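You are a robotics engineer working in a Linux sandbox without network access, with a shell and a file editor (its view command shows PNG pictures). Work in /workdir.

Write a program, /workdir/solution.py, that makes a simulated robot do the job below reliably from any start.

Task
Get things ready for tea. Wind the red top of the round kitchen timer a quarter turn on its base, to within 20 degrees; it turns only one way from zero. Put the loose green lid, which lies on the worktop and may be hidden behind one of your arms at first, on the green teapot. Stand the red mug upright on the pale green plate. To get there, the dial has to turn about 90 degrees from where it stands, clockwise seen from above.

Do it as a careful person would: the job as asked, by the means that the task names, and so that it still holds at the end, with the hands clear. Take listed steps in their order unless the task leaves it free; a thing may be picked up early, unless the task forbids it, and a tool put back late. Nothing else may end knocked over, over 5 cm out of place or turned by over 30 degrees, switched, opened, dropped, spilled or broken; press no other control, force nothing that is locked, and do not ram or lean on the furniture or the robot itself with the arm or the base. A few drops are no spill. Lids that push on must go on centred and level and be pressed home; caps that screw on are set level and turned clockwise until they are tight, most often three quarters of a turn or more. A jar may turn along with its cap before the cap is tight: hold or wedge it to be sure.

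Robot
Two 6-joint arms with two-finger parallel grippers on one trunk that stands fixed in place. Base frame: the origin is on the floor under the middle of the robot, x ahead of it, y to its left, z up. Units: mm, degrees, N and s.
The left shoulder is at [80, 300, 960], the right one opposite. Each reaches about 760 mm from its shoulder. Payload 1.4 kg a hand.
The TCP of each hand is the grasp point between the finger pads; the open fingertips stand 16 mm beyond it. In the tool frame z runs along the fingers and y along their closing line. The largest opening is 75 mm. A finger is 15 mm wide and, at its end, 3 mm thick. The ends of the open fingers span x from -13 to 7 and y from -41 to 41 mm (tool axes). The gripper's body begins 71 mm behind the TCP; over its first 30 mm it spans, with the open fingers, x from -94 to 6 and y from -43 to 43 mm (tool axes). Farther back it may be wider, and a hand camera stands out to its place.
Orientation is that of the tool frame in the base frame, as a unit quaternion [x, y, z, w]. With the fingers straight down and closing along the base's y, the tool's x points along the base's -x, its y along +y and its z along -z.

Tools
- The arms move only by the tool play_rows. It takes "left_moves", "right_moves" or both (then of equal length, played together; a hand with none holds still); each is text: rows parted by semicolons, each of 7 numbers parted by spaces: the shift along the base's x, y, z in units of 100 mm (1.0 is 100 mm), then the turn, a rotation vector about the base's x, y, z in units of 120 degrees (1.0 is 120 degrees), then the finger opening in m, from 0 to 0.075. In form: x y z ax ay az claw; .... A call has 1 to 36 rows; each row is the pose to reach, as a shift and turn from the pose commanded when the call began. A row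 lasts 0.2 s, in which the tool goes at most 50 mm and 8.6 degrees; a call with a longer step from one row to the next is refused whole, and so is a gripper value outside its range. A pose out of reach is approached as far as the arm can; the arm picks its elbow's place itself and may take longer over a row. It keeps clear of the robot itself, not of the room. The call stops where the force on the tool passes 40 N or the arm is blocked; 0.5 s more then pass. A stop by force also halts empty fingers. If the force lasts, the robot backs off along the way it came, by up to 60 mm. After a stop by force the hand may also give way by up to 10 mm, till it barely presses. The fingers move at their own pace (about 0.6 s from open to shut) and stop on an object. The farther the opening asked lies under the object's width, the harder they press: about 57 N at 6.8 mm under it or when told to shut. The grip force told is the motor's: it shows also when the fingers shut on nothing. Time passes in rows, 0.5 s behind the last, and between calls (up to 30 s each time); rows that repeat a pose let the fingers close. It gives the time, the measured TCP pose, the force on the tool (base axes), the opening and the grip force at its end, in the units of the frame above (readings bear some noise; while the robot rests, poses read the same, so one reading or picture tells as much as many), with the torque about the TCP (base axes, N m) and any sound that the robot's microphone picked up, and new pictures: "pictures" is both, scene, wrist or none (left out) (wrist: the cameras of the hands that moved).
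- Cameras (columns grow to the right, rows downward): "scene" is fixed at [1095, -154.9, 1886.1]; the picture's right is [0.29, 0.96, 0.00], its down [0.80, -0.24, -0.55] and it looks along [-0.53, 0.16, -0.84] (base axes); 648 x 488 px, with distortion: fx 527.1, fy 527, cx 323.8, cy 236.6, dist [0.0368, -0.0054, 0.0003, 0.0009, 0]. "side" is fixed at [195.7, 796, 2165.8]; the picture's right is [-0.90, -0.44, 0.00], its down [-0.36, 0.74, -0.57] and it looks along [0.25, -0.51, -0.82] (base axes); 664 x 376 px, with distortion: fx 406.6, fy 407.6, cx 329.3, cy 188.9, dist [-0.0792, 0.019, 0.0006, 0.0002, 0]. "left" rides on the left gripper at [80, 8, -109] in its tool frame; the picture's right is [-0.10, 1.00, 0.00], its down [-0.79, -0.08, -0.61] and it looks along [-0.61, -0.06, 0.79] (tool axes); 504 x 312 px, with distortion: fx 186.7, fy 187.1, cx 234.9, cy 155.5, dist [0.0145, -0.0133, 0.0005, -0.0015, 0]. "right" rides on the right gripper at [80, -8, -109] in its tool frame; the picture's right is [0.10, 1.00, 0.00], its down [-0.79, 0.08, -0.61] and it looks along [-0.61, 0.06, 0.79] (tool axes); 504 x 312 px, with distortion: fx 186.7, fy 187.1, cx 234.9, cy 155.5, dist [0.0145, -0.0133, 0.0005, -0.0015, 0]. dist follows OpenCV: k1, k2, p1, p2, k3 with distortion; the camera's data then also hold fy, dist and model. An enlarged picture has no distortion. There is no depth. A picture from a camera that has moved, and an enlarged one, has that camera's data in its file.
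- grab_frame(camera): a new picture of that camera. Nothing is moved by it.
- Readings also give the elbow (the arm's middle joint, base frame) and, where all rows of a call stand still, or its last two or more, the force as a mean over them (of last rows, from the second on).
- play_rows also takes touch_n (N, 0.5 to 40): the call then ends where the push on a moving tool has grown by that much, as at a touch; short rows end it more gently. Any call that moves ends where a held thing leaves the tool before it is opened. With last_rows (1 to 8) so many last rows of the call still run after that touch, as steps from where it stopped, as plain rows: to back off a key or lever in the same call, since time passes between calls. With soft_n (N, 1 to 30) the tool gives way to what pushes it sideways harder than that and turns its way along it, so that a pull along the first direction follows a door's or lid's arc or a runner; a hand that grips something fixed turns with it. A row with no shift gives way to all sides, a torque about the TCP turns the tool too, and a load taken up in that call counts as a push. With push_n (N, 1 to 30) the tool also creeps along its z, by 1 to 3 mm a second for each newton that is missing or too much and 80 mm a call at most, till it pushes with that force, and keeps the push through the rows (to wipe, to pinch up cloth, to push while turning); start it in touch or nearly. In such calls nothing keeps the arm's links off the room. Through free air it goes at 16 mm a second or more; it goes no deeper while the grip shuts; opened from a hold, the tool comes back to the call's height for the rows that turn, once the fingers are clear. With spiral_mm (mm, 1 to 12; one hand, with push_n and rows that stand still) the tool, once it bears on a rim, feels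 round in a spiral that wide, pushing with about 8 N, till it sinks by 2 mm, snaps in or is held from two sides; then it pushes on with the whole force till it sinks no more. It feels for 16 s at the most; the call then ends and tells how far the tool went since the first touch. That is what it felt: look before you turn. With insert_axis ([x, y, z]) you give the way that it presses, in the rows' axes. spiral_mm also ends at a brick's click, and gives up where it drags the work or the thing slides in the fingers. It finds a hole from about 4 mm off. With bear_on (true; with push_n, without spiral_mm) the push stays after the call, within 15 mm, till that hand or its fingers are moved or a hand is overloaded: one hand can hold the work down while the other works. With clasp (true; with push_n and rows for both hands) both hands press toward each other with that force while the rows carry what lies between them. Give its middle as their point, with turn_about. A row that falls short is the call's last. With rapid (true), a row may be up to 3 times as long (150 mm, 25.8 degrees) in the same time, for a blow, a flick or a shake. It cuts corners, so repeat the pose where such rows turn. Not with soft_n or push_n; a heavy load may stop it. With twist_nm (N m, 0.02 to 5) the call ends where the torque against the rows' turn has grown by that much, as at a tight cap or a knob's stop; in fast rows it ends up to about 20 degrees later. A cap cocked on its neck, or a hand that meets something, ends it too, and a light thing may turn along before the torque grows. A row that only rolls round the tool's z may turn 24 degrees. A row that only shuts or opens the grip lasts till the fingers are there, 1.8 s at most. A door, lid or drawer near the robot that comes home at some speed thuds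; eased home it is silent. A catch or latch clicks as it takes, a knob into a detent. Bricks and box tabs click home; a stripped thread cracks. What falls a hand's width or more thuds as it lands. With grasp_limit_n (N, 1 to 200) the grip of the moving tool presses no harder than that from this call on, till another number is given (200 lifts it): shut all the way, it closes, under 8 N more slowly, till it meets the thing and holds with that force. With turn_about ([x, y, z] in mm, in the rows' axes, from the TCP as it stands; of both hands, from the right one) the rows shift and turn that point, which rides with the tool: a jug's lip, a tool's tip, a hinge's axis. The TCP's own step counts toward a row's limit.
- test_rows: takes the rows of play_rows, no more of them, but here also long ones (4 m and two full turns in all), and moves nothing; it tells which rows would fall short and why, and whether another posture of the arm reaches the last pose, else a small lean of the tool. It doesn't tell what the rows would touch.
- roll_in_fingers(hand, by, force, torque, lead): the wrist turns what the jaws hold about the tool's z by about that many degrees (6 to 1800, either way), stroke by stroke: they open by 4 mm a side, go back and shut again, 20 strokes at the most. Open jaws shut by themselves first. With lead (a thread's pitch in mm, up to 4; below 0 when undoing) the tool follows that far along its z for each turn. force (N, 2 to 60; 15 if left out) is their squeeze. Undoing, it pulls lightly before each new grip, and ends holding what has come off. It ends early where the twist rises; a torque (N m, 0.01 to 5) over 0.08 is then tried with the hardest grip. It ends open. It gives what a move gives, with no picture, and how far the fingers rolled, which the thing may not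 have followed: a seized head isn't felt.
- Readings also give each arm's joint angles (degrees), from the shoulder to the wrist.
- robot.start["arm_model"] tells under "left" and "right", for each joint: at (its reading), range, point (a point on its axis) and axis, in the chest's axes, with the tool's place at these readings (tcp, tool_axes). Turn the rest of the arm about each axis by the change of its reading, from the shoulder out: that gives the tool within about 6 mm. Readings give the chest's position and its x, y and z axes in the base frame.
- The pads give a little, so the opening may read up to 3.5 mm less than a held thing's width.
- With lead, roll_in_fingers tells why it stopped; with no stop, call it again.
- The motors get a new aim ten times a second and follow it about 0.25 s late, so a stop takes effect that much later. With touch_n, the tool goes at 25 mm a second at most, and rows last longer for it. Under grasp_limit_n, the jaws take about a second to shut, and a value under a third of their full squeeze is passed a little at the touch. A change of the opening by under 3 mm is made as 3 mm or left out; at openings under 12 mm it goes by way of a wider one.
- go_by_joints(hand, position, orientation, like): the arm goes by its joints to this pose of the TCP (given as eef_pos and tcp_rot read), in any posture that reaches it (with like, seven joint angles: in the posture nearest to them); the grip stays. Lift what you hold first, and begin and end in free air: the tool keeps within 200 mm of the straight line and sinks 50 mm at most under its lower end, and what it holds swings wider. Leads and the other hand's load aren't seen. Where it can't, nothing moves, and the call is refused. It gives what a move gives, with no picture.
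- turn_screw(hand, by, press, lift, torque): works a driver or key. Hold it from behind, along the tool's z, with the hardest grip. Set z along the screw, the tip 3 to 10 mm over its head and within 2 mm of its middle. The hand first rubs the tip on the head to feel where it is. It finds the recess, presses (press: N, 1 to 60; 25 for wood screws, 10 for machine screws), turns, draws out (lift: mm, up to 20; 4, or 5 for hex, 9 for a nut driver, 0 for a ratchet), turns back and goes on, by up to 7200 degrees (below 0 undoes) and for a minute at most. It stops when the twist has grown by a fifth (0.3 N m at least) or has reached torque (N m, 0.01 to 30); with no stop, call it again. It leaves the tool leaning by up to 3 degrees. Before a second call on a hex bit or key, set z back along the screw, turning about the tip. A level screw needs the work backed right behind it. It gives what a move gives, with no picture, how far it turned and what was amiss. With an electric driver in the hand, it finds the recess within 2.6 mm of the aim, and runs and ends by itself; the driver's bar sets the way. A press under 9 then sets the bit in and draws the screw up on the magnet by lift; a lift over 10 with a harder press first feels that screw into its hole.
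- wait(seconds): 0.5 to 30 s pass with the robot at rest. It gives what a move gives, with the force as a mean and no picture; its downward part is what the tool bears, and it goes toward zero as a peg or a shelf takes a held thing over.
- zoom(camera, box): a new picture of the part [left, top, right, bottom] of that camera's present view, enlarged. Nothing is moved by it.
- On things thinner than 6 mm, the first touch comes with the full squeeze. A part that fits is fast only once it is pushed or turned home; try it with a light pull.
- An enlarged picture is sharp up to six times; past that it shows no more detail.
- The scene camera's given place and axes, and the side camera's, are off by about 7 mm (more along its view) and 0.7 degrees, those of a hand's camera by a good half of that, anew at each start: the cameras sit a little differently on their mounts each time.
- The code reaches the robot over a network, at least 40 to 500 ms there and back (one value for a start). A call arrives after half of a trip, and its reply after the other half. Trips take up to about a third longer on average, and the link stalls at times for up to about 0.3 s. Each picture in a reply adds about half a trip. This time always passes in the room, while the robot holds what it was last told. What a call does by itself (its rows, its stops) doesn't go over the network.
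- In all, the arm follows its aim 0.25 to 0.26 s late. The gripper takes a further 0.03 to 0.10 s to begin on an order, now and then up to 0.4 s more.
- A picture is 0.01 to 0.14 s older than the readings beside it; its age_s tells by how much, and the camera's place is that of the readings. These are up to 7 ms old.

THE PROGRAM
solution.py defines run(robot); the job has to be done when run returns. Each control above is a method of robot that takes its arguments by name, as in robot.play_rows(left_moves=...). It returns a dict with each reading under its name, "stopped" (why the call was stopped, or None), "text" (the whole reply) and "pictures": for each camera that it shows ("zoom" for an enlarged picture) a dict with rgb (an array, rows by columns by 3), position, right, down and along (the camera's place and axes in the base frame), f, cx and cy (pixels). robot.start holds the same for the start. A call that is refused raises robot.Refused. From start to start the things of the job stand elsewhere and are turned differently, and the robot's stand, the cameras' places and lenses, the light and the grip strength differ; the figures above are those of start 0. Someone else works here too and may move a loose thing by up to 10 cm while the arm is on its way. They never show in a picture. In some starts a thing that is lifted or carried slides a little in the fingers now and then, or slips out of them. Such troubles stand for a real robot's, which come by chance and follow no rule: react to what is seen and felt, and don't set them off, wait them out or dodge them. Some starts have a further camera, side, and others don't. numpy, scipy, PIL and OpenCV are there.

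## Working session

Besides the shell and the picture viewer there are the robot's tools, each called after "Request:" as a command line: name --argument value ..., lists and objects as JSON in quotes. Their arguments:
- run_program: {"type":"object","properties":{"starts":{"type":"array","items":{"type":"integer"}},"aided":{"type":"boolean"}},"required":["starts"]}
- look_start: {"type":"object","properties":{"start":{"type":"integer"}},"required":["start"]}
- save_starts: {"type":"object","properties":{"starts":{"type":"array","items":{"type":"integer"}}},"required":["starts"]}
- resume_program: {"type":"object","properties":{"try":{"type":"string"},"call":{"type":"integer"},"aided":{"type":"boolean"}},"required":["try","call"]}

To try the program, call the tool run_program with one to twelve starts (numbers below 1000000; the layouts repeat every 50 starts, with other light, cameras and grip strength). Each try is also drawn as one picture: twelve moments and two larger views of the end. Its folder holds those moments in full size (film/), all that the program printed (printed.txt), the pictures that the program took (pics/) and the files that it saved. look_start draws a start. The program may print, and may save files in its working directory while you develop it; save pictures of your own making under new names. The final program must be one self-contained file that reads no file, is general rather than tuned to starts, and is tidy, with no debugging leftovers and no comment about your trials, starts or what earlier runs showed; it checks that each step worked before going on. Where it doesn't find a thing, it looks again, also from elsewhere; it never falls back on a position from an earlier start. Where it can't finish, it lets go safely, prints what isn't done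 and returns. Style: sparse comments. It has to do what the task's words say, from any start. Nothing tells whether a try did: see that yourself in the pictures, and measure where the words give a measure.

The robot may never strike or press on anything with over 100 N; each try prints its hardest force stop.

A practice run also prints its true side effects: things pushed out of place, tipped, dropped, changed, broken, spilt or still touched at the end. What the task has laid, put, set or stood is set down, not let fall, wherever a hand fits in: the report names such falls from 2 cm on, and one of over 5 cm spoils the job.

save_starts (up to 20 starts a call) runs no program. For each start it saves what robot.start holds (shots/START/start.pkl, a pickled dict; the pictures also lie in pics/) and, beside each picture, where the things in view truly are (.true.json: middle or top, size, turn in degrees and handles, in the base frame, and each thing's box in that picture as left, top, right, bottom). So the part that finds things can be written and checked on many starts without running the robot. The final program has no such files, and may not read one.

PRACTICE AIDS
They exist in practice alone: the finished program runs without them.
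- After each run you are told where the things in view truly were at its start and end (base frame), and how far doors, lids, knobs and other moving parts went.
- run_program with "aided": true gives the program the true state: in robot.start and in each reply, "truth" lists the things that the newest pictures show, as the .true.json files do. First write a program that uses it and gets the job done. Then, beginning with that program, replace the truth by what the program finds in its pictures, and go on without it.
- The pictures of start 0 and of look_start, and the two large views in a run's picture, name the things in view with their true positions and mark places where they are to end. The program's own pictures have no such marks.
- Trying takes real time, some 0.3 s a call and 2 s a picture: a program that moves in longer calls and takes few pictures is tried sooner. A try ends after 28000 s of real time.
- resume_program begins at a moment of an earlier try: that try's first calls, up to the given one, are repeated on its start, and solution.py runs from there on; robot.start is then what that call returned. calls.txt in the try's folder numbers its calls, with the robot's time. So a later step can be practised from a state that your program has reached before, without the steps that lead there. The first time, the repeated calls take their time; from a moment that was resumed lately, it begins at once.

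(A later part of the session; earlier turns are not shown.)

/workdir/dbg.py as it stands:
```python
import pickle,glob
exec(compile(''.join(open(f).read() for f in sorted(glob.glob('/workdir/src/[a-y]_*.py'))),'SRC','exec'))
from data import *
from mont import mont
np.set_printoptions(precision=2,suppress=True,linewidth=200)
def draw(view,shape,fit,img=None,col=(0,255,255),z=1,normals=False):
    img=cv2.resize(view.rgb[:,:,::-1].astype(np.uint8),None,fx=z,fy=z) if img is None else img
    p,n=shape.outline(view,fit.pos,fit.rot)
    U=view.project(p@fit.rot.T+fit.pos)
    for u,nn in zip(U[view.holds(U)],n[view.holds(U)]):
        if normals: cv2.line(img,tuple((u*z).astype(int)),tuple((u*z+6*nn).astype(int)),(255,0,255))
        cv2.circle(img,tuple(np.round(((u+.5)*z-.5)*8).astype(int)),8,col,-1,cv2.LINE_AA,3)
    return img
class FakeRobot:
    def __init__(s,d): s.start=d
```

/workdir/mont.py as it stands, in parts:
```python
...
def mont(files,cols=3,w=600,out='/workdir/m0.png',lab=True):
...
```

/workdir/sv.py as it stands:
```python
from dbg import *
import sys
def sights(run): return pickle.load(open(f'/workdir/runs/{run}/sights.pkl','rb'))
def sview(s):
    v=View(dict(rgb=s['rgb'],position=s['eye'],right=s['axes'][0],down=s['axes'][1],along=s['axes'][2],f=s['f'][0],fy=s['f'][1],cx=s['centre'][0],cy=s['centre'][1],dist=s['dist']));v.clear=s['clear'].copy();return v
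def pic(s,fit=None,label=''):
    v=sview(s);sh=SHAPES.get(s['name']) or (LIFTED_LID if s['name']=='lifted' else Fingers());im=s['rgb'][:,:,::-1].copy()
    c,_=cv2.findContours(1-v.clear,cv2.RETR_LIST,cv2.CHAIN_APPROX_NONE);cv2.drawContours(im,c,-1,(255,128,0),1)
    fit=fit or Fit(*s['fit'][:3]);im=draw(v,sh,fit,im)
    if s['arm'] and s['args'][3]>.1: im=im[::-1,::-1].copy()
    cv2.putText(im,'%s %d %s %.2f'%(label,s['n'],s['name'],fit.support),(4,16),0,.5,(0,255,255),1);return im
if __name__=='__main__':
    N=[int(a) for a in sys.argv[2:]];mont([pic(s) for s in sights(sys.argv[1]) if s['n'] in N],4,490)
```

Request:
run_program --starts '[27,6,9,10,11,12,13,14,18,19]' --aided true

```text
start 27: the program ran to its end; ended at 215 s after 126 calls; force stops 0; side effects: none; picture: runs/030_start27/film.png
truly, at the start (base frame, mm): dial middle [560.0, 136.0, 948.0], turned to 0.0 degrees (shut 0.0, open 355.0); teapot lid middle [714.0, -403.0, 920.0], turned -101.0 degrees; teapot middle [642.0, -161.0, 959.0], turned -107.0 degrees; mug middle [666.0, 135.0, 947.0], turned 98.0 degrees; side plate middle [647.0, 449.0, 910.0], turned -25.0 degrees; kitchen timer middle [560.0, 136.0, 917.0], turned -20.0 degrees
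truly, at the end (base frame, mm): dial middle [560.0, 136.0, 948.0], turned to 85.4 degrees (shut 0.0, open 355.0); teapot lid middle [643.0, -162.0, 1029.0], turned -79.0 degrees; teapot middle [642.0, -161.0, 959.0], turned -107.0 degrees; mug middle [719.0, 160.0, 947.0], turned 97.0 degrees; side plate middle [647.0, 449.0, 910.0], turned -25.0 degrees; kitchen timer middle [560.0, 136.0, 917.0], turned -22.0 degrees
truly, parts that move: dial turns from 0 (shut) to 355 (open) degrees: 0 at the start, 0 to 100 on the way, 85.4 at the end; spray rocker turns from 12 (shut) to 0 (open) degrees: 0 at the start, 0 to 0 on the way, 0 at the end; spray head slides from 0 (shut) to 150 (open) mm: -0 at the start, -0 to -0 on the way, -0 at the end
recover things keep moving
forget left
recover no hand can take the mug to its place
forget left
recover no hand can take the mug to its place
forget left
recover no hand can take the mug to its place
forget left
forget left
recover no hand can take the mug to its place
forget left
recover no hand can take the mug to its place
forget left
recover no hand can take the mug to its place
forget left
Not done: the mug is not on the plate: no hand can take the mug to its place

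start 6: the program ran to its end; ended at 258 s after 123 calls; force stops 0; side effects: none; picture: runs/030_start6/film.png
truly, at the start (base frame, mm): dial middle [493.0, 153.0, 948.0], turned to 0.0 degrees (shut 0.0, open 355.0); teapot lid middle [645.0, -409.0, 920.0], turned -85.0 degrees; teapot middle [627.0, -169.0, 959.0], turned 74.0 degrees; mug middle [625.0, 160.0, 947.0], turned 20.0 degrees; side plate middle [585.0, 446.0, 910.0], turned -55.0 degrees; kitchen timer middle [493.0, 153.0, 917.0], turned 135.0 degrees
truly, at the end (base frame, mm): dial middle [493.0, 152.0, 948.0], turned to 82.1 degrees (shut 0.0, open 355.0); teapot lid middle [631.0, -164.0, 1029.0], turned -60.0 degrees; teapot middle [627.0, -169.0, 959.0], turned 74.0 degrees; mug middle [612.0, 458.0, 954.0], turned 35.0 degrees; side plate middle [585.0, 446.0, 910.0], turned -55.0 degrees; kitchen timer middle [493.0, 152.0, 917.0], turned 133.0 degrees
truly, parts that move: dial turns from 0 (shut) to 355 (open) degrees: 0 at the start, 0 to 100.6 on the way, 82.1 at the end; spray rocker turns from 12 (shut) to 0 (open) degrees: 0 at the start, 0 to 0 on the way, 0 at the end; spray head slides from 0 (shut) to 150 (open) mm: -0 at the start, -0 to -0 on the way, -0 at the end; pause button slides from 3 (shut) to 0 (open) mm: -0 at the start, -0 to -0 on the way, -0 at the end; toaster browning dial turns from 0 (shut) to 250 (open) degrees: 100 at the start, 100 to 100 on the way, 100 at the end
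recover the left arm stopped: stopped in row 12 (left hand): the held thing left the tool; the commanded pose is now the measured one
recover the mug keeps moving

start 9: the program ran to its end; ended at 224 s after 107 calls; force stops 0; side effects: none; picture: runs/030_start9/film.png
truly, at the start (base frame, mm): dial middle [509.0, 15.0, 948.0], turned to 0.0 degrees (shut 0.0, open 355.0); teapot lid middle [651.0, -421.0, 920.0], turned -79.0 degrees; teapot middle [571.0, -217.0, 959.0], turned -152.0 degrees; mug middle [600.0, 204.0, 947.0], turned 113.0 degrees; side plate middle [595.0, 427.0, 910.0], turned -122.0 degrees; kitchen timer middle [509.0, 15.0, 917.0], turned 173.0 degrees
truly, at the end (base frame, mm): dial middle [508.0, 16.0, 948.0], turned to 84.3 degrees (shut 0.0, open 355.0); teapot lid middle [571.0, -217.0, 1029.0], turned -59.0 degrees; teapot middle [571.0, -217.0, 959.0], turned -151.0 degrees; mug middle [579.0, 435.0, 954.0], turned 146.0 degrees; side plate middle [595.0, 427.0, 910.0], turned -122.0 degrees; kitchen timer middle [508.0, 16.0, 917.0], turned 171.0 degrees
truly, parts that move: dial turns from 0 (shut) to 355 (open) degrees: 0 at the start, 0 to 98.2 on the way, 84.3 at the end; spray rocker turns from 12 (shut) to 0 (open) degrees: 0 at the start, 0 to 0 on the way, 0 at the end; spray head slides from 0 (shut) to 150 (open) mm: -0 at the start, -0 to -0 on the way, -0 at the end; pause button slides from 3 (shut) to 0 (open) mm: -0 at the start, -0 to -0 on the way, -0 at the end; tap spout turns from -29 (shut) to 75 (open) degrees: -29.3 at the start, -29.3 to -29.3 on the way, -29.3 at the end; toaster browning dial turns from 0 (shut) to 250 (open) degrees: 100 at the start, 100 to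 100 on the way, 100 at the end
recover things keep moving

start 10: the program ran to its end; ended at 249 s after 130 calls; force stops 0; side effects: none; picture: runs/030_start10/film.png
truly, at the start (base frame, mm): dial middle [488.0, 24.0, 948.0], turned to 0.0 degrees (shut 0.0, open 355.0); teapot lid middle [659.0, -387.0, 920.0], turned 69.0 degrees; teapot middle [585.0, -176.0, 959.0], turned -90.0 degrees; mug middle [631.0, 202.0, 947.0], turned 32.0 degrees; side plate middle [586.0, 454.0, 910.0], turned -106.0 degrees; kitchen timer middle [488.0, 24.0, 917.0], turned -66.0 degrees
truly, at the end (base frame, mm): dial middle [488.0, 23.0, 948.0], turned to 79.9 degrees (shut 0.0, open 355.0); teapot lid middle [588.0, -179.0, 1029.0], turned 84.0 degrees; teapot middle [585.0, -176.0, 959.0], turned -90.0 degrees; mug middle [598.0, 470.0, 954.0], turned 63.0 degrees; side plate middle [586.0, 454.0, 910.0], turned -106.0 degrees; kitchen timer middle [488.0, 23.0, 917.0], turned -67.0 degrees
truly, parts that move: dial turns from 0 (shut) to 355 (open) degrees: 0 at the start, 0 to 97.2 on the way, 79.9 at the end; spray rocker turns from 12 (shut) to 0 (open) degrees: 0 at the start, 0 to 0 on the way, 0 at the end; spray head slides from 0 (shut) to 150 (open) mm: -0 at the start, -0 to -0 on the way, -0 at the end; toaster browning dial turns from 0 (shut) to 250 (open) degrees: 100 at the start, 100 to 100 on the way, 100 at the end
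recover the right arm stopped: stopped in row 5 (right hand): the held thing left the tool; the commanded pose is now the measured one
recover the right arm stopped: out of reach

start 11: the program ran to its end; ended at 241 s after 126 calls; force stops 0; side effects: none; picture: runs/030_start11/film.png
truly, at the start (base frame, mm): dial middle [643.0, 5.0, 948.0], turned to 0.0 degrees (shut 0.0, open 355.0); teapot lid middle [631.0, -392.0, 920.0], turned 107.0 degrees; teapot middle [559.0, -186.0, 959.0], turned -178.0 degrees; mug middle [576.0, 220.0, 947.0], turned 45.0 degrees; side plate middle [573.0, 475.0, 910.0], turned -109.0 degrees; kitchen timer middle [643.0, 5.0, 917.0], turned -57.0 degrees
truly, at the end (base frame, mm): dial middle [643.0, 6.0, 948.0], turned to 84.1 degrees (shut 0.0, open 355.0); teapot lid middle [558.0, -185.0, 1029.0], turned 130.0 degrees; teapot middle [559.0, -186.0, 959.0], turned -178.0 degrees; mug middle [584.0, 490.0, 954.0], turned 57.0 degrees; side plate middle [573.0, 475.0, 910.0], turned -109.0 degrees
truly, parts that move: dial turns from 0 (shut) to 355 (open) degrees: 0 at the start, 0 to 97.4 on the way, 84.1 at the end; spray rocker turns from 12 (shut) to 0 (open) degrees: 0 at the start, 0 to 0 on the way, 0 at the end; spray head slides from 0 (shut) to 150 (open) mm: -0 at the start, -0 to -0 on the way, -0 at the end; toaster browning dial turns from 0 (shut) to 250 (open) degrees: 100 at the start, 100 to 100 on the way, 100 at the end
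recover things keep moving

start 12: the program ran to its end; ended at 239 s after 105 calls; force stops 0; side effects: none; picture: runs/030_start12/film.png
truly, at the start (base frame, mm): dial middle [530.0, 35.0, 948.0], turned to 0.0 degrees (shut 0.0, open 355.0); teapot lid middle [642.0, -400.0, 920.0], turned 166.0 degrees; teapot middle [617.0, -160.0, 959.0], turned -47.0 degrees; mug middle [537.0, 209.0, 947.0], turned -53.0 degrees; side plate middle [557.0, 439.0, 910.0], turned -42.0 degrees; kitchen timer middle [530.0, 35.0, 917.0], turned -17.0 degrees
truly, at the end (base frame, mm): dial middle [530.0, 35.0, 948.0], turned to 82.2 degrees (shut 0.0, open 355.0); teapot lid middle [620.0, -162.0, 1029.0], turned -170.0 degrees; teapot middle [617.0, -160.0, 959.0], turned -47.0 degrees; mug middle [569.0, 432.0, 954.0], turned -30.0 degrees; side plate middle [557.0, 439.0, 910.0], turned -42.0 degrees; kitchen timer middle [530.0, 35.0, 917.0], turned -19.0 degrees
truly, parts that move: dial turns from 0 (shut) to 355 (open) degrees: 0 at the start, 0 to 98 on the way, 82.2 at the end; spray rocker turns from 12 (shut) to 0 (open) degrees: 0 at the start, 0 to 0 on the way, 0 at the end; spray head slides from 0 (shut) to 150 (open) mm: -0 at the start, -0 to -0 on the way, -0 at the end; pause button slides from 3 (shut) to 0 (open) mm: -0 at the start, -0 to -0 on the way, -0 at the end; toaster browning dial turns from 0 (shut) to 250 (open) degrees: 100 at the start, 100 to 100 on the way, 100 at the end

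start 13: the program ran to its end; ended at 239 s after 141 calls; force stops 0; side effects: none; picture: runs/030_start13/film.png
truly, at the start (base frame, mm): dial middle [523.0, 87.0, 948.0], turned to 0.0 degrees (shut 0.0, open 355.0); teapot lid middle [654.0, -323.0, 920.0], turned 127.0 degrees; teapot middle [609.0, -102.0, 959.0], turned 138.0 degrees; mug middle [589.0, 213.0, 947.0], turned -93.0 degrees; side plate middle [548.0, 478.0, 910.0], turned 91.0 degrees; kitchen timer middle [523.0, 87.0, 917.0], turned 168.0 degrees
truly, at the end (base frame, mm): dial middle [522.0, 88.0, 948.0], turned to 81.8 degrees (shut 0.0, open 355.0); teapot lid middle [608.0, -99.0, 1029.0], turned 158.0 degrees; teapot middle [609.0, -102.0, 959.0], turned 138.0 degrees; mug middle [554.0, 464.0, 954.0], turned -69.0 degrees; side plate middle [548.0, 478.0, 910.0], turned 91.0 degrees; kitchen timer middle [522.0, 88.0, 917.0], turned 167.0 degrees
truly, parts that move: dial turns from 0 (shut) to 355 (open) degrees: 0 at the start, 0 to 99.9 on the way, 81.8 at the end; spray rocker turns from 12 (shut) to 0 (open) degrees: 0 at the start, 0 to 0 on the way, 0 at the end; spray head slides from 0 (shut) to 150 (open) mm: -0 at the start, -0 to -0 on the way, -0 at the end
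recover the right arm stopped: stopped in row 5 (right hand): the held thing left the tool; the commanded pose is now the measured one
recover the right arm stopped: stopped in row 5 (right hand): the held thing left the tool; the commanded pose is now the measured one
recover the mug keeps moving

start 14: the program ran to its end; ended at 189 s after 121 calls; force stops 0; side effects: none; picture: runs/030_start14/film.png
truly, at the start (base frame, mm): dial middle [544.0, 105.0, 948.0], turned to 0.0 degrees (shut 0.0, open 355.0); teapot lid middle [642.0, -399.0, 920.0], turned -99.0 degrees; teapot middle [608.0, -160.0, 959.0], turned 153.0 degrees; mug middle [663.0, 252.0, 947.0], turned -94.0 degrees; side plate middle [551.0, 451.0, 910.0], turned -174.0 degrees; kitchen timer middle [544.0, 105.0, 917.0], turned -6.0 degrees; sponge middle [825.0, -273.0, 914.0]
truly, at the end (base frame, mm): dial middle [542.0, 107.0, 948.0], turned to 86.9 degrees (shut 0.0, open 355.0); teapot lid middle [606.0, -156.0, 1029.0], turned -74.0 degrees; teapot middle [608.0, -160.0, 959.0], turned 153.0 degrees; mug middle [550.0, 435.0, 954.0], turned -82.0 degrees; side plate middle [551.0, 451.0, 910.0], turned -174.0 degrees; kitchen timer middle [542.0, 107.0, 917.0], turned -7.0 degrees
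truly, parts that move: dial turns from 0 (shut) to 355 (open) degrees: 0 at the start, 0 to 99.4 on the way, 86.9 at the end; spray rocker turns from 12 (shut) to 0 (open) degrees: 0 at the start, 0 to 0 on the way, 0 at the end; spray head slides from 0 (shut) to 150 (open) mm: -0 at the start, -0 to -0 on the way, -0 at the end; pause button slides from 3 (shut) to 0 (open) mm: -0 at the start, -0 to -0 on the way, -0 at the end; toaster browning dial turns from 0 (shut) to 250 (open) degrees: 100 at the start, 100 to 100 on the way, 100 at the end; top drawer slides from 0 (shut) to 475 (open) mm: 0 at the start, 0 to 0 on the way, 0 at the end
recover the timer is hard to reach
recover the lid keeps moving

start 18: the program ran to its end; ended at 184 s after 98 calls; force stops 0; side effects: none; picture: runs/030_start18/film.png
truly, at the start (base frame, mm): dial middle [543.0, 6.0, 948.0], turned to 0.0 degrees (shut 0.0, open 355.0); teapot lid middle [645.0, -390.0, 920.0], turned -90.0 degrees; teapot middle [582.0, -188.0, 959.0], turned -104.0 degrees; mug middle [598.0, 231.0, 947.0], turned -176.0 degrees; side plate middle [559.0, 517.0, 910.0], turned 98.0 degrees; kitchen timer middle [543.0, 6.0, 917.0], turned 154.0 degrees
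truly, at the end (base frame, mm): dial middle [542.0, 8.0, 948.0], turned to 87.1 degrees (shut 0.0, open 355.0); teapot lid middle [583.0, -190.0, 1029.0], turned -70.0 degrees; teapot middle [582.0, -187.0, 959.0], turned -104.0 degrees; mug middle [544.0, 510.0, 954.0], turned -151.0 degrees; side plate middle [559.0, 517.0, 910.0], turned 98.0 degrees; kitchen timer middle [542.0, 8.0, 917.0], turned 152.0 degrees
truly, parts that move: dial turns from 0 (shut) to 355 (open) degrees: 0 at the start, 0 to 98.9 on the way, 87.1 at the end; spray rocker turns from 12 (shut) to 0 (open) degrees: 0 at the start, 0 to 0 on the way, 0 at the end; spray head slides from 0 (shut) to 150 (open) mm: -0 at the start, -0 to -0 on the way, -0 at the end; pause button slides from 3 (shut) to 0 (open) mm: -0 at the start, -0 to -0 on the way, -0 at the end; top drawer slides from 0 (shut) to 475 (open) mm: 0 at the start, 0 to 0 on the way, 0 at the end; toaster browning dial turns from 0 (shut) to 250 (open) degrees: 100 at the start, 100 to 100 on the way, 100 at the end; toaster cancel button slides from 0 (shut) to 2 (open) mm: -0 at the start, -0 to -0 on the way, -0 at the end

start 19: the program ran to its end; ended at 177 s after 104 calls; force stops 0; side effects: none; picture: runs/030_start19/film.png
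truly, at the start (base frame, mm): dial middle [495.0, 25.0, 948.0], turned to 0.0 degrees (shut 0.0, open 355.0); teapot lid middle [626.0, -394.0, 920.0], turned -172.0 degrees; teapot middle [570.0, -195.0, 959.0], turned -87.0 degrees; mug middle [542.0, 158.0, 947.0], turned 56.0 degrees; side plate middle [557.0, 392.0, 910.0], turned -61.0 degrees; kitchen timer middle [495.0, 25.0, 917.0], turned 164.0 degrees
truly, at the end (base frame, mm): dial middle [494.0, 26.0, 948.0], turned to 88.5 degrees (shut 0.0, open 355.0); teapot lid middle [571.0, -197.0, 1029.0], turned -171.0 degrees; teapot middle [570.0, -195.0, 959.0], turned -87.0 degrees; mug middle [560.0, 408.0, 954.0], turned 80.0 degrees; side plate middle [557.0, 392.0, 910.0], turned -61.0 degrees; kitchen timer middle [494.0, 26.0, 917.0], turned 163.0 degrees
truly, parts that move: dial turns from 0 (shut) to 355 (open) degrees: 0 at the start, 0 to 100.2 on the way, 88.5 at the end; spray rocker turns from 12 (shut) to 0 (open) degrees: 0 at the start, 0 to 0 on the way, 0 at the end; spray head slides from 0 (shut) to 150 (open) mm: -0 at the start, -0 to -0 on the way, -0 at the end
```

```bash
cd /workdir && for s in 10 13 6; do echo "== $s"; grep -B12 -A8 -E '!!' runs/030_start$s/trace.txt | grep -vE 'far off|learn' | cut -c1-175; done
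```

```text
== 10
 57  93.1   play r 6 by [ 87.5  -4.6 -10.8] err [0.2 0.1 0.3] q [-10.  29.  77.  27.  85.  -5.] F [-10.8   0.8  -3.1]  
 58  93.1   see lid wrist off [-0.   4.8 -0.6] tilt [ 0.6 -1. ] sup 0.97 score 0.96 
 59  95.5   play r 4 by [57.4  2.2 -8.4] err [ 0.4 -0.7  0.6] q [-9. 42. 58. 31. 87. -3.] F [-8.4  0.2 -1.5]  
 60  95.5   see lid wrist off [-0.2  0.4  0.8] tilt [-0.1 -0.7] sup 0.97 score 0.93 
 61  99.7   play r 5 by [ -1.    1.2 -31.8] err [-0.5 -0.7 -3.1] q [-9. 42. 66. 23. 87. -3.] F [ 5.4 -1.6  1.5] W 
 62 102.8   play r 2 by [0.5 0.7 3.1] err [ 0.2 -0.3  2.3] q [-9. 42. 66. 24. 87. -2.] F [ 2.5 -0.3  1.1] W 
 63 105.9   play r 2 by [-0.2  0.3 -2.3] err [ 1.2 -0.   3.9] q [-9. 42. 66. 23. 87. -3.] F [-2.3  0.3  0.3] W 
 64 105.9   see lid wrist off [ 0.5 -0.1 -0.1] tilt [0.4 0.1] sup 0.71 score 0.87 
 65 108.1   grip 0.0 -> 18.7 29.8
 65 108.1 plan_slide [0.0, 0.0, 0.0]
      !! 66 play_rows stopped in row 5 (right hand): the held thing left the tool; the commanded pose is now the measured one {}
 66 110.4 RECOVER Trouble the right arm stopped: stopped in row 5 (right hand): the held thing left the tool; the commanded pose is now the measured one
 67 111.5   grip 44.0 -> 44.4 0.0
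 69 117.4   play r 17 by [-378.7   98.4  136.4] err [-0.9  0.2 -0.9] q [  9. -46. 115.  54.  98.   6.] F [ 0.6 -0.2  0.3]  
 71 117.4 confirm scene lid [ 685. -395.  900.] (array([ 19.6, -10.4,   0. ]), np.float64(0.0), np.float64(0.0)) | true [ 664. -386.  900.] yaw 69.0 tilt 0
 71 117.4 plan_take ['right', 44.0, -3.8, 0.0]
 72 124.2   play r 14 by [350.8 -94.5 -94.7] err [0.5 1.1 1.6] q [-9. 38. 52. 43. 87. -3.] F [ 4.9 -0.6  2. ]  
 74 124.2   see lid wrist off [ 0.3 -3.   0.6] tilt [-0.  -0.6] sup 1.00 score 0.98 
== 13
 49  75.7   play l 17 by [-205.6  140.9   92.5] err [-1.   0.1 -0.2] q [  8. -42. 114.  51.  96.   3.] F [0.1 0.5 1.4]  
 50  78.9   play r 11 by [ 286.   -11.  -106.5] err [-0.4  0.2 -0. ] q [-1. 22. 84. 24. 90. -0.] F [-5.1  0.7 -2.7]  
 52  78.9   see lid wrist off [  8.  -11.    9.2] tilt [ 1.1 -3.2] sup 0.88 score 0.92 
 54  80.7   see lid wrist off [-0.3  0.2 -0. ] tilt [ 1.  -2.9] sup 0.87 score 0.91 
 55  82.5   play r 5 by [ 64.  -13.4 -29.5] err [2.  0.8 0.6] q [-3. 36. 71. 20. 89.  0.] F [-12.1   1.8  -3.7]  
 56  82.5   see lid wrist off [-0.5 -0.3  0.4] tilt [ 0.1 -0.2] sup 0.79 score 0.84 
 57  86.6   play r 5 by [ -2.6  -1.2 -32.2] err [-0.8  0.8 -1.1] q [-3. 37. 77. 14. 89.  0.] F [ 5.4 -0.1 -0.2] W 
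 58  86.6   see lid wrist off [-0.5  1.8  0.7] tilt [ 0.5 -0.3] sup 0.66 score 0.63 
 59  88.8   grip 0.0 -> 18.9 25.4
 59  88.8 plan_slide [0.0, 0.0, 0.0]
      !! 60 play_rows stopped in row 5 (right hand): the held thing left the tool; the commanded pose is now the measured one {}
 60  91.3 RECOVER Trouble the right arm stopped: stopped in row 5 (right hand): the held thing left the tool; the commanded pose is now the measured one
 61  92.3   grip 44.0 -> 44.0 0.1
 63  96.5   play r 14 by [-349.3   12.1  141. ] err [ 0.1 -1.2  1.7] q [ -6. -41. 114.  50.  84.  -3.] F [ 1.1 -0.5  2.8]  
 65  96.5 confirm scene lid [ 650. -310.  900.] (array([-4.9, 11.4,  0. ]), np.float64(0.0), np.float64(0.0)) | true [ 655. -323.  900.] yaw 135.0 tilt 0
 65  96.5 plan_take ['right', 50.0, -1.1, 0.0]
 66 102.0   play r 13 by [ 315.9   -9.7 -133.7] err [-1.8 -0.8  2. ] q [-3. 28. 81. 19. 88. -0.] F [-4.2  0.  -1.4]  
 68 102.0   see lid wrist off [ 0.2  3.2 -0.5] tilt [ 0.1 -0.6] sup 0.73 score 0.88 
--
 69 104.0   play r 3 by [ 31.6   2.9 -14.6] err [-0.2 -0.3  1.1] q [-3. 35. 72. 20. 88. -0.] F [-7.6 -0.1 -1.4]  
 70 104.0   see lid wrist off [0.1 0.7 0.3] tilt [ 0.  -0.4] sup 0.76 score 0.85 
 71 108.1   play r 5 by [  0.1   0.9 -32.8] err [-0.9 -0.2 -3.1] q [-2. 37. 78. 13. 89. -0.] F [-2.5  0.7 -2.2] W 
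 72 111.1   play r 2 by [0.9 0.2 3.1] err [-0.8 -0.  -0.4] q [-2. 36. 78. 14. 88. -0.] F [-0.6 -0.6 -1.1] W 
 73 111.1   see lid wrist off [-0.5 -1.1  0.7] tilt [ 0.5 -0.2] sup 0.64 score 0.61 
 74 113.5   grip 0.0 -> 18.9 25.9
 74 113.5 plan_slide [0.0, 0.0, 0.0]
 75 115.6   play r 5 by [-0.  0. 30.] err [-0.1  0.1 -3. ] q [-2. 36. 72. 19. 89. -0.] F [ 0.1 -0.5 -3.6]  0.8
 76 115.6   see lifted wrist off [-0.3 -0.4 -1.8] tilt [0.4 0.3] sup 0.67 score 0.71 
 76 115.6   hold [30.8  0.6 29.1] tilt 0.6 to seat [  46.2 -224.8  -83.8] | true [  47.2 -222.   -85.5] 1
 76 115.6 plan_put [21.4]
      !! 77 play_rows stopped in row 5 (right hand): the held thing left the tool; the commanded pose is now the measured one {}
 77 118.1 RECOVER Trouble the right arm stopped: stopped in row 5 (right hand): the held thing left the tool; the commanded pose is now the measured one
 78 119.3   grip 44.0 -> 44.4 0.1
 80 123.2   play r 11 by [-292.   11.   53.] err [ 0.3 -0.2  1.5] q [ -5. -41. 114.  50.  85.  -2.] F [-0.7 -0.3  0.8]  
 82 123.2 confirm scene lid [ 620. -310.  900.] (array([-4.2, 11. ,  0. ]), np.float64(0.0), np.float64(0.0)) | true [ 625. -322.  900.] yaw 136.0 tilt 0
 82 123.2 plan_take ['right', 50.0, -1.1, 0.0]
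 83 128.4   play r 12 by [ 286.3  -10.1 -133.5] err [ 0.1 -1.4  0.5] q [-3. 21. 90. 16. 88. -0.] F [-2.8 -1.5 -1.6]  
 85 128.4   see lid wrist off [ 0.5 -1.3 -0.1] tilt [ 0.2 -0.1] sup 0.66 score 0.88 
== 6
 83 177.7   play l 6 by [  0.9  -2.  -40.9] err [-1.6  0.1 -2.1] q [19. 35. 65. 34. 92.  5.] F [ 0.2 -1.6  0.6] W 
 84 180.9   play l 2 by [ 1.6 -0.1  2.1] err [-1.4  0.5  1.8] q [19. 35. 64. 34. 92.  5.] F [-4.1  0.8  0.7] W 
 85 184.2   play l 2 by [ 1.4 -0.5 -1.8] err [-0.2  0.5 -1.4] q [19. 36. 64. 34. 92.  5.] F [ 1.3 -0.2  0.4] W 
 86 184.2   see mug wrist off [ 0.1  0.9 -0.2] tilt [-0.7  0.1] sup 0.89 score 0.75 
      TRUTH moved mug [625.0, 160.0, 947.0] [623.0, 160.0, 948.0] 22.0 1
 87 188.8   grip 0.0 -> 8.3 40.7
 87 188.8 plan_slide [0.0, 0.0, 0.0]
 88 191.4   play l 5 by [-0.  0. 30.] err [ 0.6 -0.3 -0.9] q [19. 37. 55. 42. 91.  5.] F [-3.4  0.2 -2.7]  3.0
 89 191.4   see mug wrist off [-0.4 -2.6  0.5] tilt [-0.8 -1.3] sup 0.76 score 0.81 
 89 191.4   hold [55.8 33.  57.2] tilt 1.6 to seat [  21.3 -304.4   20.2] | true [  20.3 -295.8   18.5] 1
 89 191.4 plan_put [14.7]
      !! 90 play_rows stopped in row 12 (left hand): the held thing left the tool; the commanded pose is now the measured one {}
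 90 195.9 RECOVER Trouble the left arm stopped: stopped in row 12 (left hand): the held thing left the tool; the commanded pose is now the measured one
 91 197.4   grip 44.0 -> 44.3 0.1
 93 202.8   play l 11 by [-272.9   40.2   28. ] err [-0.9 -1.3 -0.5] q [ -9. -43. 114.  50.  83.  -2.] F [-0.5 -0.4  1.8]  
 95 202.8 confirm scene mug [570. 200. 900.] (array([ -4.8, -15.9,   0.5]), np.float64(210.0), np.float64(0.2)) | true [572.7 216.2 899.5] yaw 31.0 tilt 0
 95 202.8 plan_take ['left', 36.0, -11.1, 1.0]
 96 208.4   play l 9 by [204.2 -49.8 -42.5] err [-1.   2.7  2.6] q [ 3. 14. 71. 55. 85. -4.] F [ 1.  -0.3  0.9]  
 98 208.4   see mug wrist off [ 0.  -1.5  1.4] tilt [-0.4 -0. ] sup 0.86 score 0.84 
```

```bash
cd /workdir && grep -B14 -A8 -E 'RECOVER.*out of reach' runs/030_start10/trace.txt | grep -vE 'far off' | cut -c1-175; echo; tail -52 runs/030_start6/trace.txt | grep -vE 'far off|learn' | cut -c1-175
```

```text
 88 145.7   learn r [  0.    0.2   0.4   2.2  -0.8  -1.1  17.  -11.1   2.4] 
 88 145.7   look: to seat [-0.6 -0.2 20.1] | true [ 1.   0.  18.5] 1 sup 0.99
 89 149.9   play r 11 by [  0.5   0.  -21.1] err [-0.2  0.6  2.1] q [14. 27. 64. 41. 93.  3.] F [0.4 0.3 1.9]  0.8
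 90 151.0   play r 2 by [0. 0. 0.] err [0.1 0.1 0.7] q [14. 27. 64. 41. 93.  3.] F [ 2.2 -1.1  1.7]  
 91 152.5   grip 44.0 -> 43.8 0.1
 92 154.6   play r 4 by [-0. -0. 32.] err [-0.3 -0.4 -0.9] q [14. 29. 54. 49. 93.  3.] F [-4.3 -1.9 -2.7]  
 93 154.6   see lid wrist off [1.8 0.9 0.4] tilt [ 0.5 -0.5] sup 0.73 score 0.45 
 93 154.6   see lid wrist off [-1.5  1.  -3.8] tilt [0.6 6. ] sup 0.74 score 0.45 
 93 154.6   see lid wrist off [ 2.1 -3.  -3.7] tilt [-6.4 -0.7] sup 0.73 score 0.45 
 93 154.6   see lid wrist off [ 5.8  0.9 -3.6] tilt [ 0.6 -7.5] sup 0.74 score 0.45 
 93 154.6   see lid wrist off [ 2.   4.9 -3.7] tilt [ 7.5 -0.7] sup 0.72 score 0.45 
 93 154.6 SITS lid True | true [3.  0.  0.5] 0
 93 154.6 plan_take ['left', 39.0, -26.2, -1.0]
 94 158.8   grip 44.0 -> 44.0 0.0
 95 163.1 RECOVER Trouble the right arm stopped: out of reach
 97 165.9   play r 6 by [ 95.3   8.3 -46.3] err [-1.7  0.   1.8] q [  7. -46. 114.  54.  97.   5.] F [ 0.4 -0.1  1.8]  
 99 168.6   play r 3 by [ 1.7 -0.  -1.8] err [ 0.4  0.1 -1.2] q [  7. -46. 115.  53.  97.   5.] F [-0.3 -1.9 -0.6]  
100 172.4   play l 11 by [ 241.8 -108.4  -41.9] err [0.3 2.7 1. ] q [ 10.  21.  62.  56.  79. -15.] F [-1.9  0.5 -0.5]  
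102 172.4   see mug wrist off [-4.8  2.1 -0.7] tilt [ 0.2 -0.2] sup 0.94 score 0.91 
102 172.4   learn l [ 0.  -0.   0.4  1.8  0.1  2.5 23.1 -8.4 -0.9] 
103 177.0   play l 6 by [ 75.5 -40.9 -49.6] err [ 3.1  2.8 -0.5] q [ 13.  43.  41.  56.  81. -13.] F [-8.7  2.9 -4.9]  
104 177.0   see mug wrist off [ 0.7 -1.5  0.4] tilt [ 0.3 -0. ] sup 0.77 score 0.88 
104 177.0   learn l [ 0.   0.   0.4  1.8  0.1  2.5 22.4 -6.7 -1.3] 

 91 197.4   grip 44.0 -> 44.3 0.1
 93 202.8   play l 11 by [-272.9   40.2   28. ] err [-0.9 -1.3 -0.5] q [ -9. -43. 114.  50.  83.  -2.] F [-0.5 -0.4  1.8]  
 95 202.8 confirm scene mug [570. 200. 900.] (array([ -4.8, -15.9,   0.5]), np.float64(210.0), np.float64(0.2)) | true [572.7 216.2 899.5] yaw 31.0 tilt 0
 95 202.8 plan_take ['left', 36.0, -11.1, 1.0]
 96 208.4   play l 9 by [204.2 -49.8 -42.5] err [-1.   2.7  2.6] q [ 3. 14. 71. 55. 85. -4.] F [ 1.  -0.3  0.9]  
 98 208.4   see mug wrist off [ 0.  -1.5  1.4] tilt [-0.4 -0. ] sup 0.86 score 0.84 
 98 208.4 RECOVER Outdated the mug keeps moving
 98 208.4 plan_take ['left', 36.0, -11.1, -1.0]
 99 212.7   play l 5 by [-12.7 -73.   -1.4] err [ 0.3  2.  -3. ] q [14. 14. 72. 54. 92.  5.] F [ 4.3 -1.   2.8]  
101 212.7   see mug wrist off [ 0.1 -0.5  0.1] tilt [-0.1 -0.2] sup 0.84 score 0.81 
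102 216.0   play l 5 by [ 73.1 -16.8 -44.9] err [ 1.   0.4 -0.7] q [14. 30. 60. 50. 92.  5.] F [-7.7  2.3 -3.2]  
103 216.0   see mug wrist off [ 1.   0.7 -0.6] tilt [-0.1  0. ] sup 0.73 score 0.69 
104 220.9   play l 6 by [ -0.    0.4 -41.9] err [-0.9  0.5 -0.7] q [14. 28. 72. 39. 92.  5.] F [-0.2 -0.1 -0.2] W 
105 220.9   see mug wrist off [ 0.   0.3 -0.7] tilt [-0.1  0.1] sup 0.79 score 0.76 
      TRUTH moved mug [589.0, 226.0, 947.0] [586.0, 227.0, 948.0] 34.0 0
106 223.5   grip 0.0 -> 7.4 42.9
106 223.5 plan_slide [0.0, 0.0, 0.0]
107 226.0   play l 5 by [-0.  0. 30.] err [ 2.6 -1.4  3.9] q [14. 29. 65. 45. 91.  5.] F [-2.6  0.7 -2.3]  3.0
108 226.0   see mug wrist off [ -3.5  -2.3 -16.4] tilt [ 0.3 -0.5] sup 0.41 score 0.74 
108 226.0   hold [48.5 35.4 65.5] tilt 1.4 to seat [  -9.  -239.    24.6] | true [ -11.1 -234.9   -7.5] 10
108 226.0 plan_put [14.7]
109 232.2   play l 20 by [ 26.4 239.    3.1] err [ 4.4 -2.6  5.3] q [-13.  38.  47.  53.  91.   4.] F [11.   2.4  3.5]  3.0
111 232.2   see mug wrist off [  1.5  -5.6 -12.2] tilt [-6.3  2.9] sup 0.56 score 0.51 
111 232.2   hold [55.8 29.7 75.2] tilt 6.4 to seat [ 8.2 -8.1 21. ] | true [ 9.4  1.8 -1.5] 7
112 232.2   see plate wrist off [ 0.4 -6.4  1.5] tilt [0.3 0.3] sup 1.00 score 0.97 
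112 232.2   look: to seat [ 7.7 -1.6 19.5] | true [ 9.4  1.8 -1.5] 7 sup 1.00
113 239.6   play l 3 by [-14.2  -8.7  -1.1] err [-0.2 -2.4 -2.5] q [-11.  29.  64.  42.  92.  -3.] F [ 4.4  1.3 -0.6] W 3.0
114 242.8   play l 2 by [0.2 2.4 2.5] err [-0.8 -1.7 -0.2] q [-11.  29.  65.  42.  92.  -3.] F [ 2.5  0.3 -2.6] W 3.3
115 242.8   see mug wrist off [-14.3  -4.8 -15.6] tilt [-1.9  2.6] sup 0.46 score 0.58 
115 242.8   hold [55.8 29.7 75.2] tilt 0.4 to seat [-0.4 -2.3 21.6] | true [ 2.1 -4.3  0.5] 4
116 242.8   see plate wrist off [-0.2 -0.9 -0.6] tilt [0.3 0.5] sup 1.00 score 1.00 
116 242.8   look: to seat [-0.3 -1.3 22.1] | true [ 2.1 -4.3  1.5] 4 sup 1.00
117 247.1   play l 11 by [  0.9   0.7 -23.3] err [ 7.   1.2 12.8] q [-11.  27.  70.  34.  92.  -3.] F [-4.8 -0.9  1. ]  3.3
118 247.1   see mug wrist off [ -2.9   0.1 -17.6] tilt [-0.   3.2] sup 0.78 score 0.79 
118 247.1   hold [70.  28.6 86. ] tilt 0.3 to seat [ 9.   1.8 -5.5] | true [11.4  1.1 -2.5] 0
119 248.9   play l 2 by [0. 0. 0.] err [0.4 0.6 1.7] q [-11.  27.  70.  34.  92.  -3.] F [2.  0.4 1.5]  
120 250.1   grip 44.0 -> 43.7 0.1
121 252.3   play l 5 by [-0. -0. 42.] err [-0.4 -0.5 -0.8] q [-11.  29.  58.  45.  92.  -3.] F [-6.5 -2.5 -3.6]  
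122 252.3   see mug wrist off [ 8.5  1.  -2.7] tilt [-0.1  0.1] sup 0.78 score 0.68 
122 252.3   see mug wrist off [ 5.7  1.6 -7.1] tilt [0.1 6.8] sup 0.78 score 0.70 
122 252.3   see mug wrist off [ 8.2 -2.8 -6.6] tilt [-6.9  0.2] sup 0.76 score 0.68 
122 252.3   see mug wrist off [13.3  1.5 -7.1] tilt [ 0.  -7.1] sup 0.78 score 0.69 
122 252.3   see mug wrist off [ 9.6  5.5 -7.1] tilt [ 7.  -0.2] sup 0.78 score 0.70 
122 252.3 SITS mug True | true [11.4  1.1 -2.5] 0
123 257.8   play l 14 by [-286.5  -99.    63.3] err [-1.2 -1.9  0.4] q [ -4. -42. 113.  50.  86.   0.] F [-0.8  0.9 -2.1]  
123 257.8 END timer [493. 152. 900.] yaw 133.0 tilt 0 lid [ 631. -164. 1009.] yaw -60.0 tilt 0 pot [ 627.8 -166.1  899.5] yaw 74.0 tilt 0 mug [596.4 447.1 906.5] yaw 35.0 tilt
```

View /workdir/runs/030_start6/film.png

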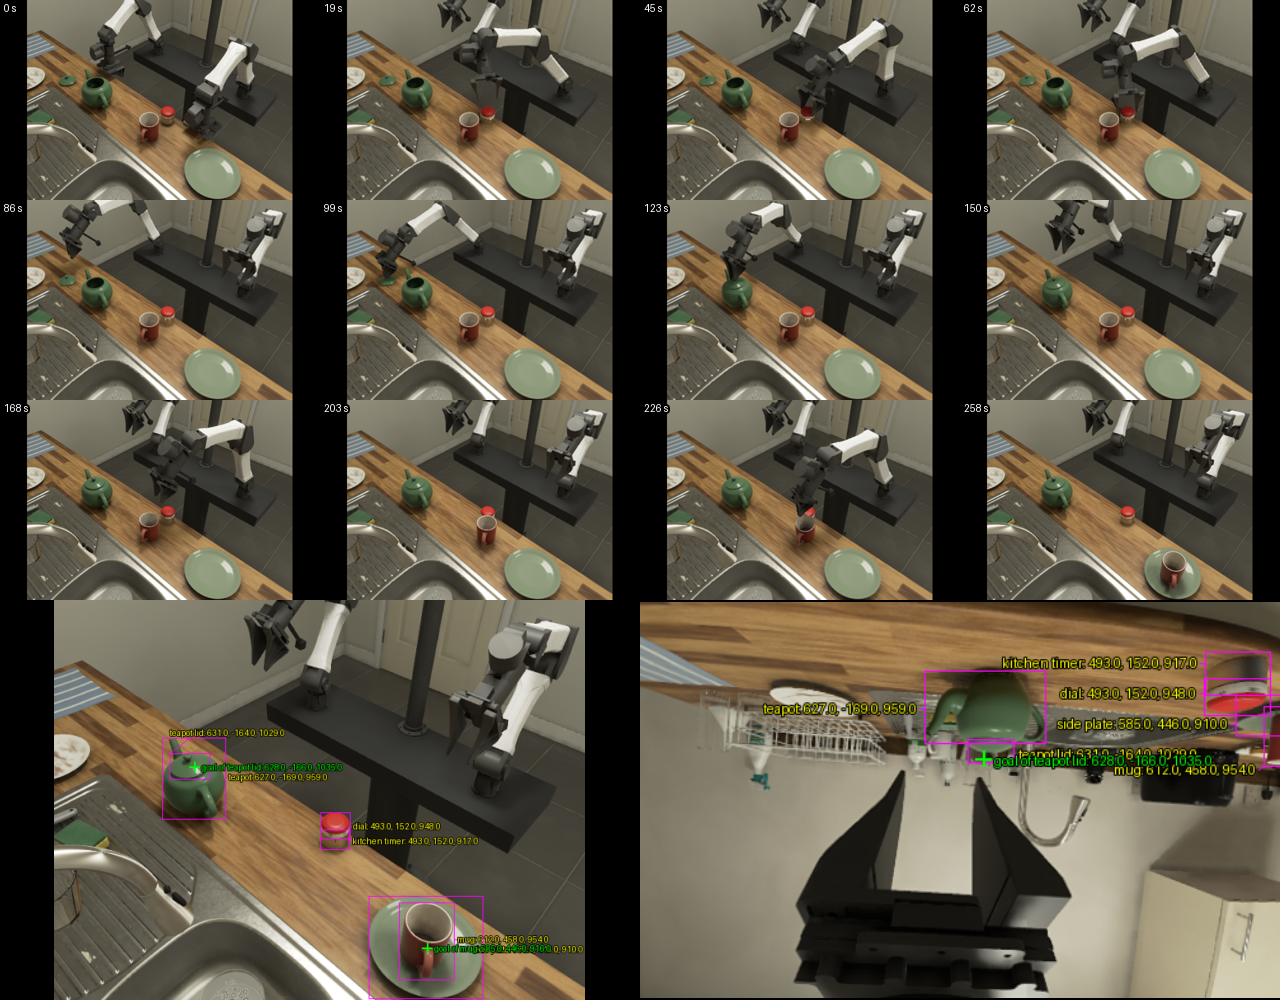

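```bash
cd /workdir && python sv.py 030_start6 89 105 108 111 115 118 122 | head; python - <<'E'
from sv import *
S=[s for s in sights('030_start6') if s['n'] in (89,105,108,111,115,118)]
mont([pic(s) for s in S],3,620)
for s in S: print(s['n'],s['T']['mug'],s['arm'][3])
E
```

```text
89 {'name': 'mug', 'centre': [623.0, 157.0, 975.0], 'size': [116.0, 78.0, 95.0], 'yaw': 21.0, 'tilt': 1, 'foot_top_z': [927.0, 1024.0], 'handles': [[673.0, 177.0, 984.0]]} 8.0
105 {'name': 'mug', 'centre': [589.0, 226.0, 947.0], 'size': [116.0, 78.0, 95.0], 'yaw': 31.0, 'tilt': 0, 'foot_top_z': [900.0, 995.0], 'handles': [[635.0, 253.0, 955.0]]} 44.3
108 {'name': 'mug', 'centre': [592.0, 217.0, 949.0], 'size': [116.0, 78.0, 95.0], 'yaw': 18.0, 'tilt': 10, 'foot_top_z': [892.0, 1006.0], 'handles': [[643.0, 233.0, 948.0]]} 3.5
111 {'name': 'mug', 'centre': [609.0, 460.0, 955.0], 'size': [116.0, 78.0, 95.0], 'yaw': 40.0, 'tilt': 7, 'foot_top_z': [899.0, 1012.0], 'handles': [[651.0, 495.0, 957.0]]} 3.2
115 {'name': 'mug', 'centre': [603.0, 452.0, 957.0], 'size': [116.0, 78.0, 95.0], 'yaw': 33.0, 'tilt': 4, 'foot_top_z': [905.0, 1010.0], 'handles': [[648.0, 482.0, 963.0]]} 3.2
118 {'name': 'mug', 'centre': [612.0, 458.0, 954.0], 'size': [116.0, 78.0, 95.0], 'yaw': 35.0, 'tilt': 0, 'foot_top_z': [906.0, 1001.0], 'handles': [[656.0, 489.0, 962.0]]} 3.4
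```

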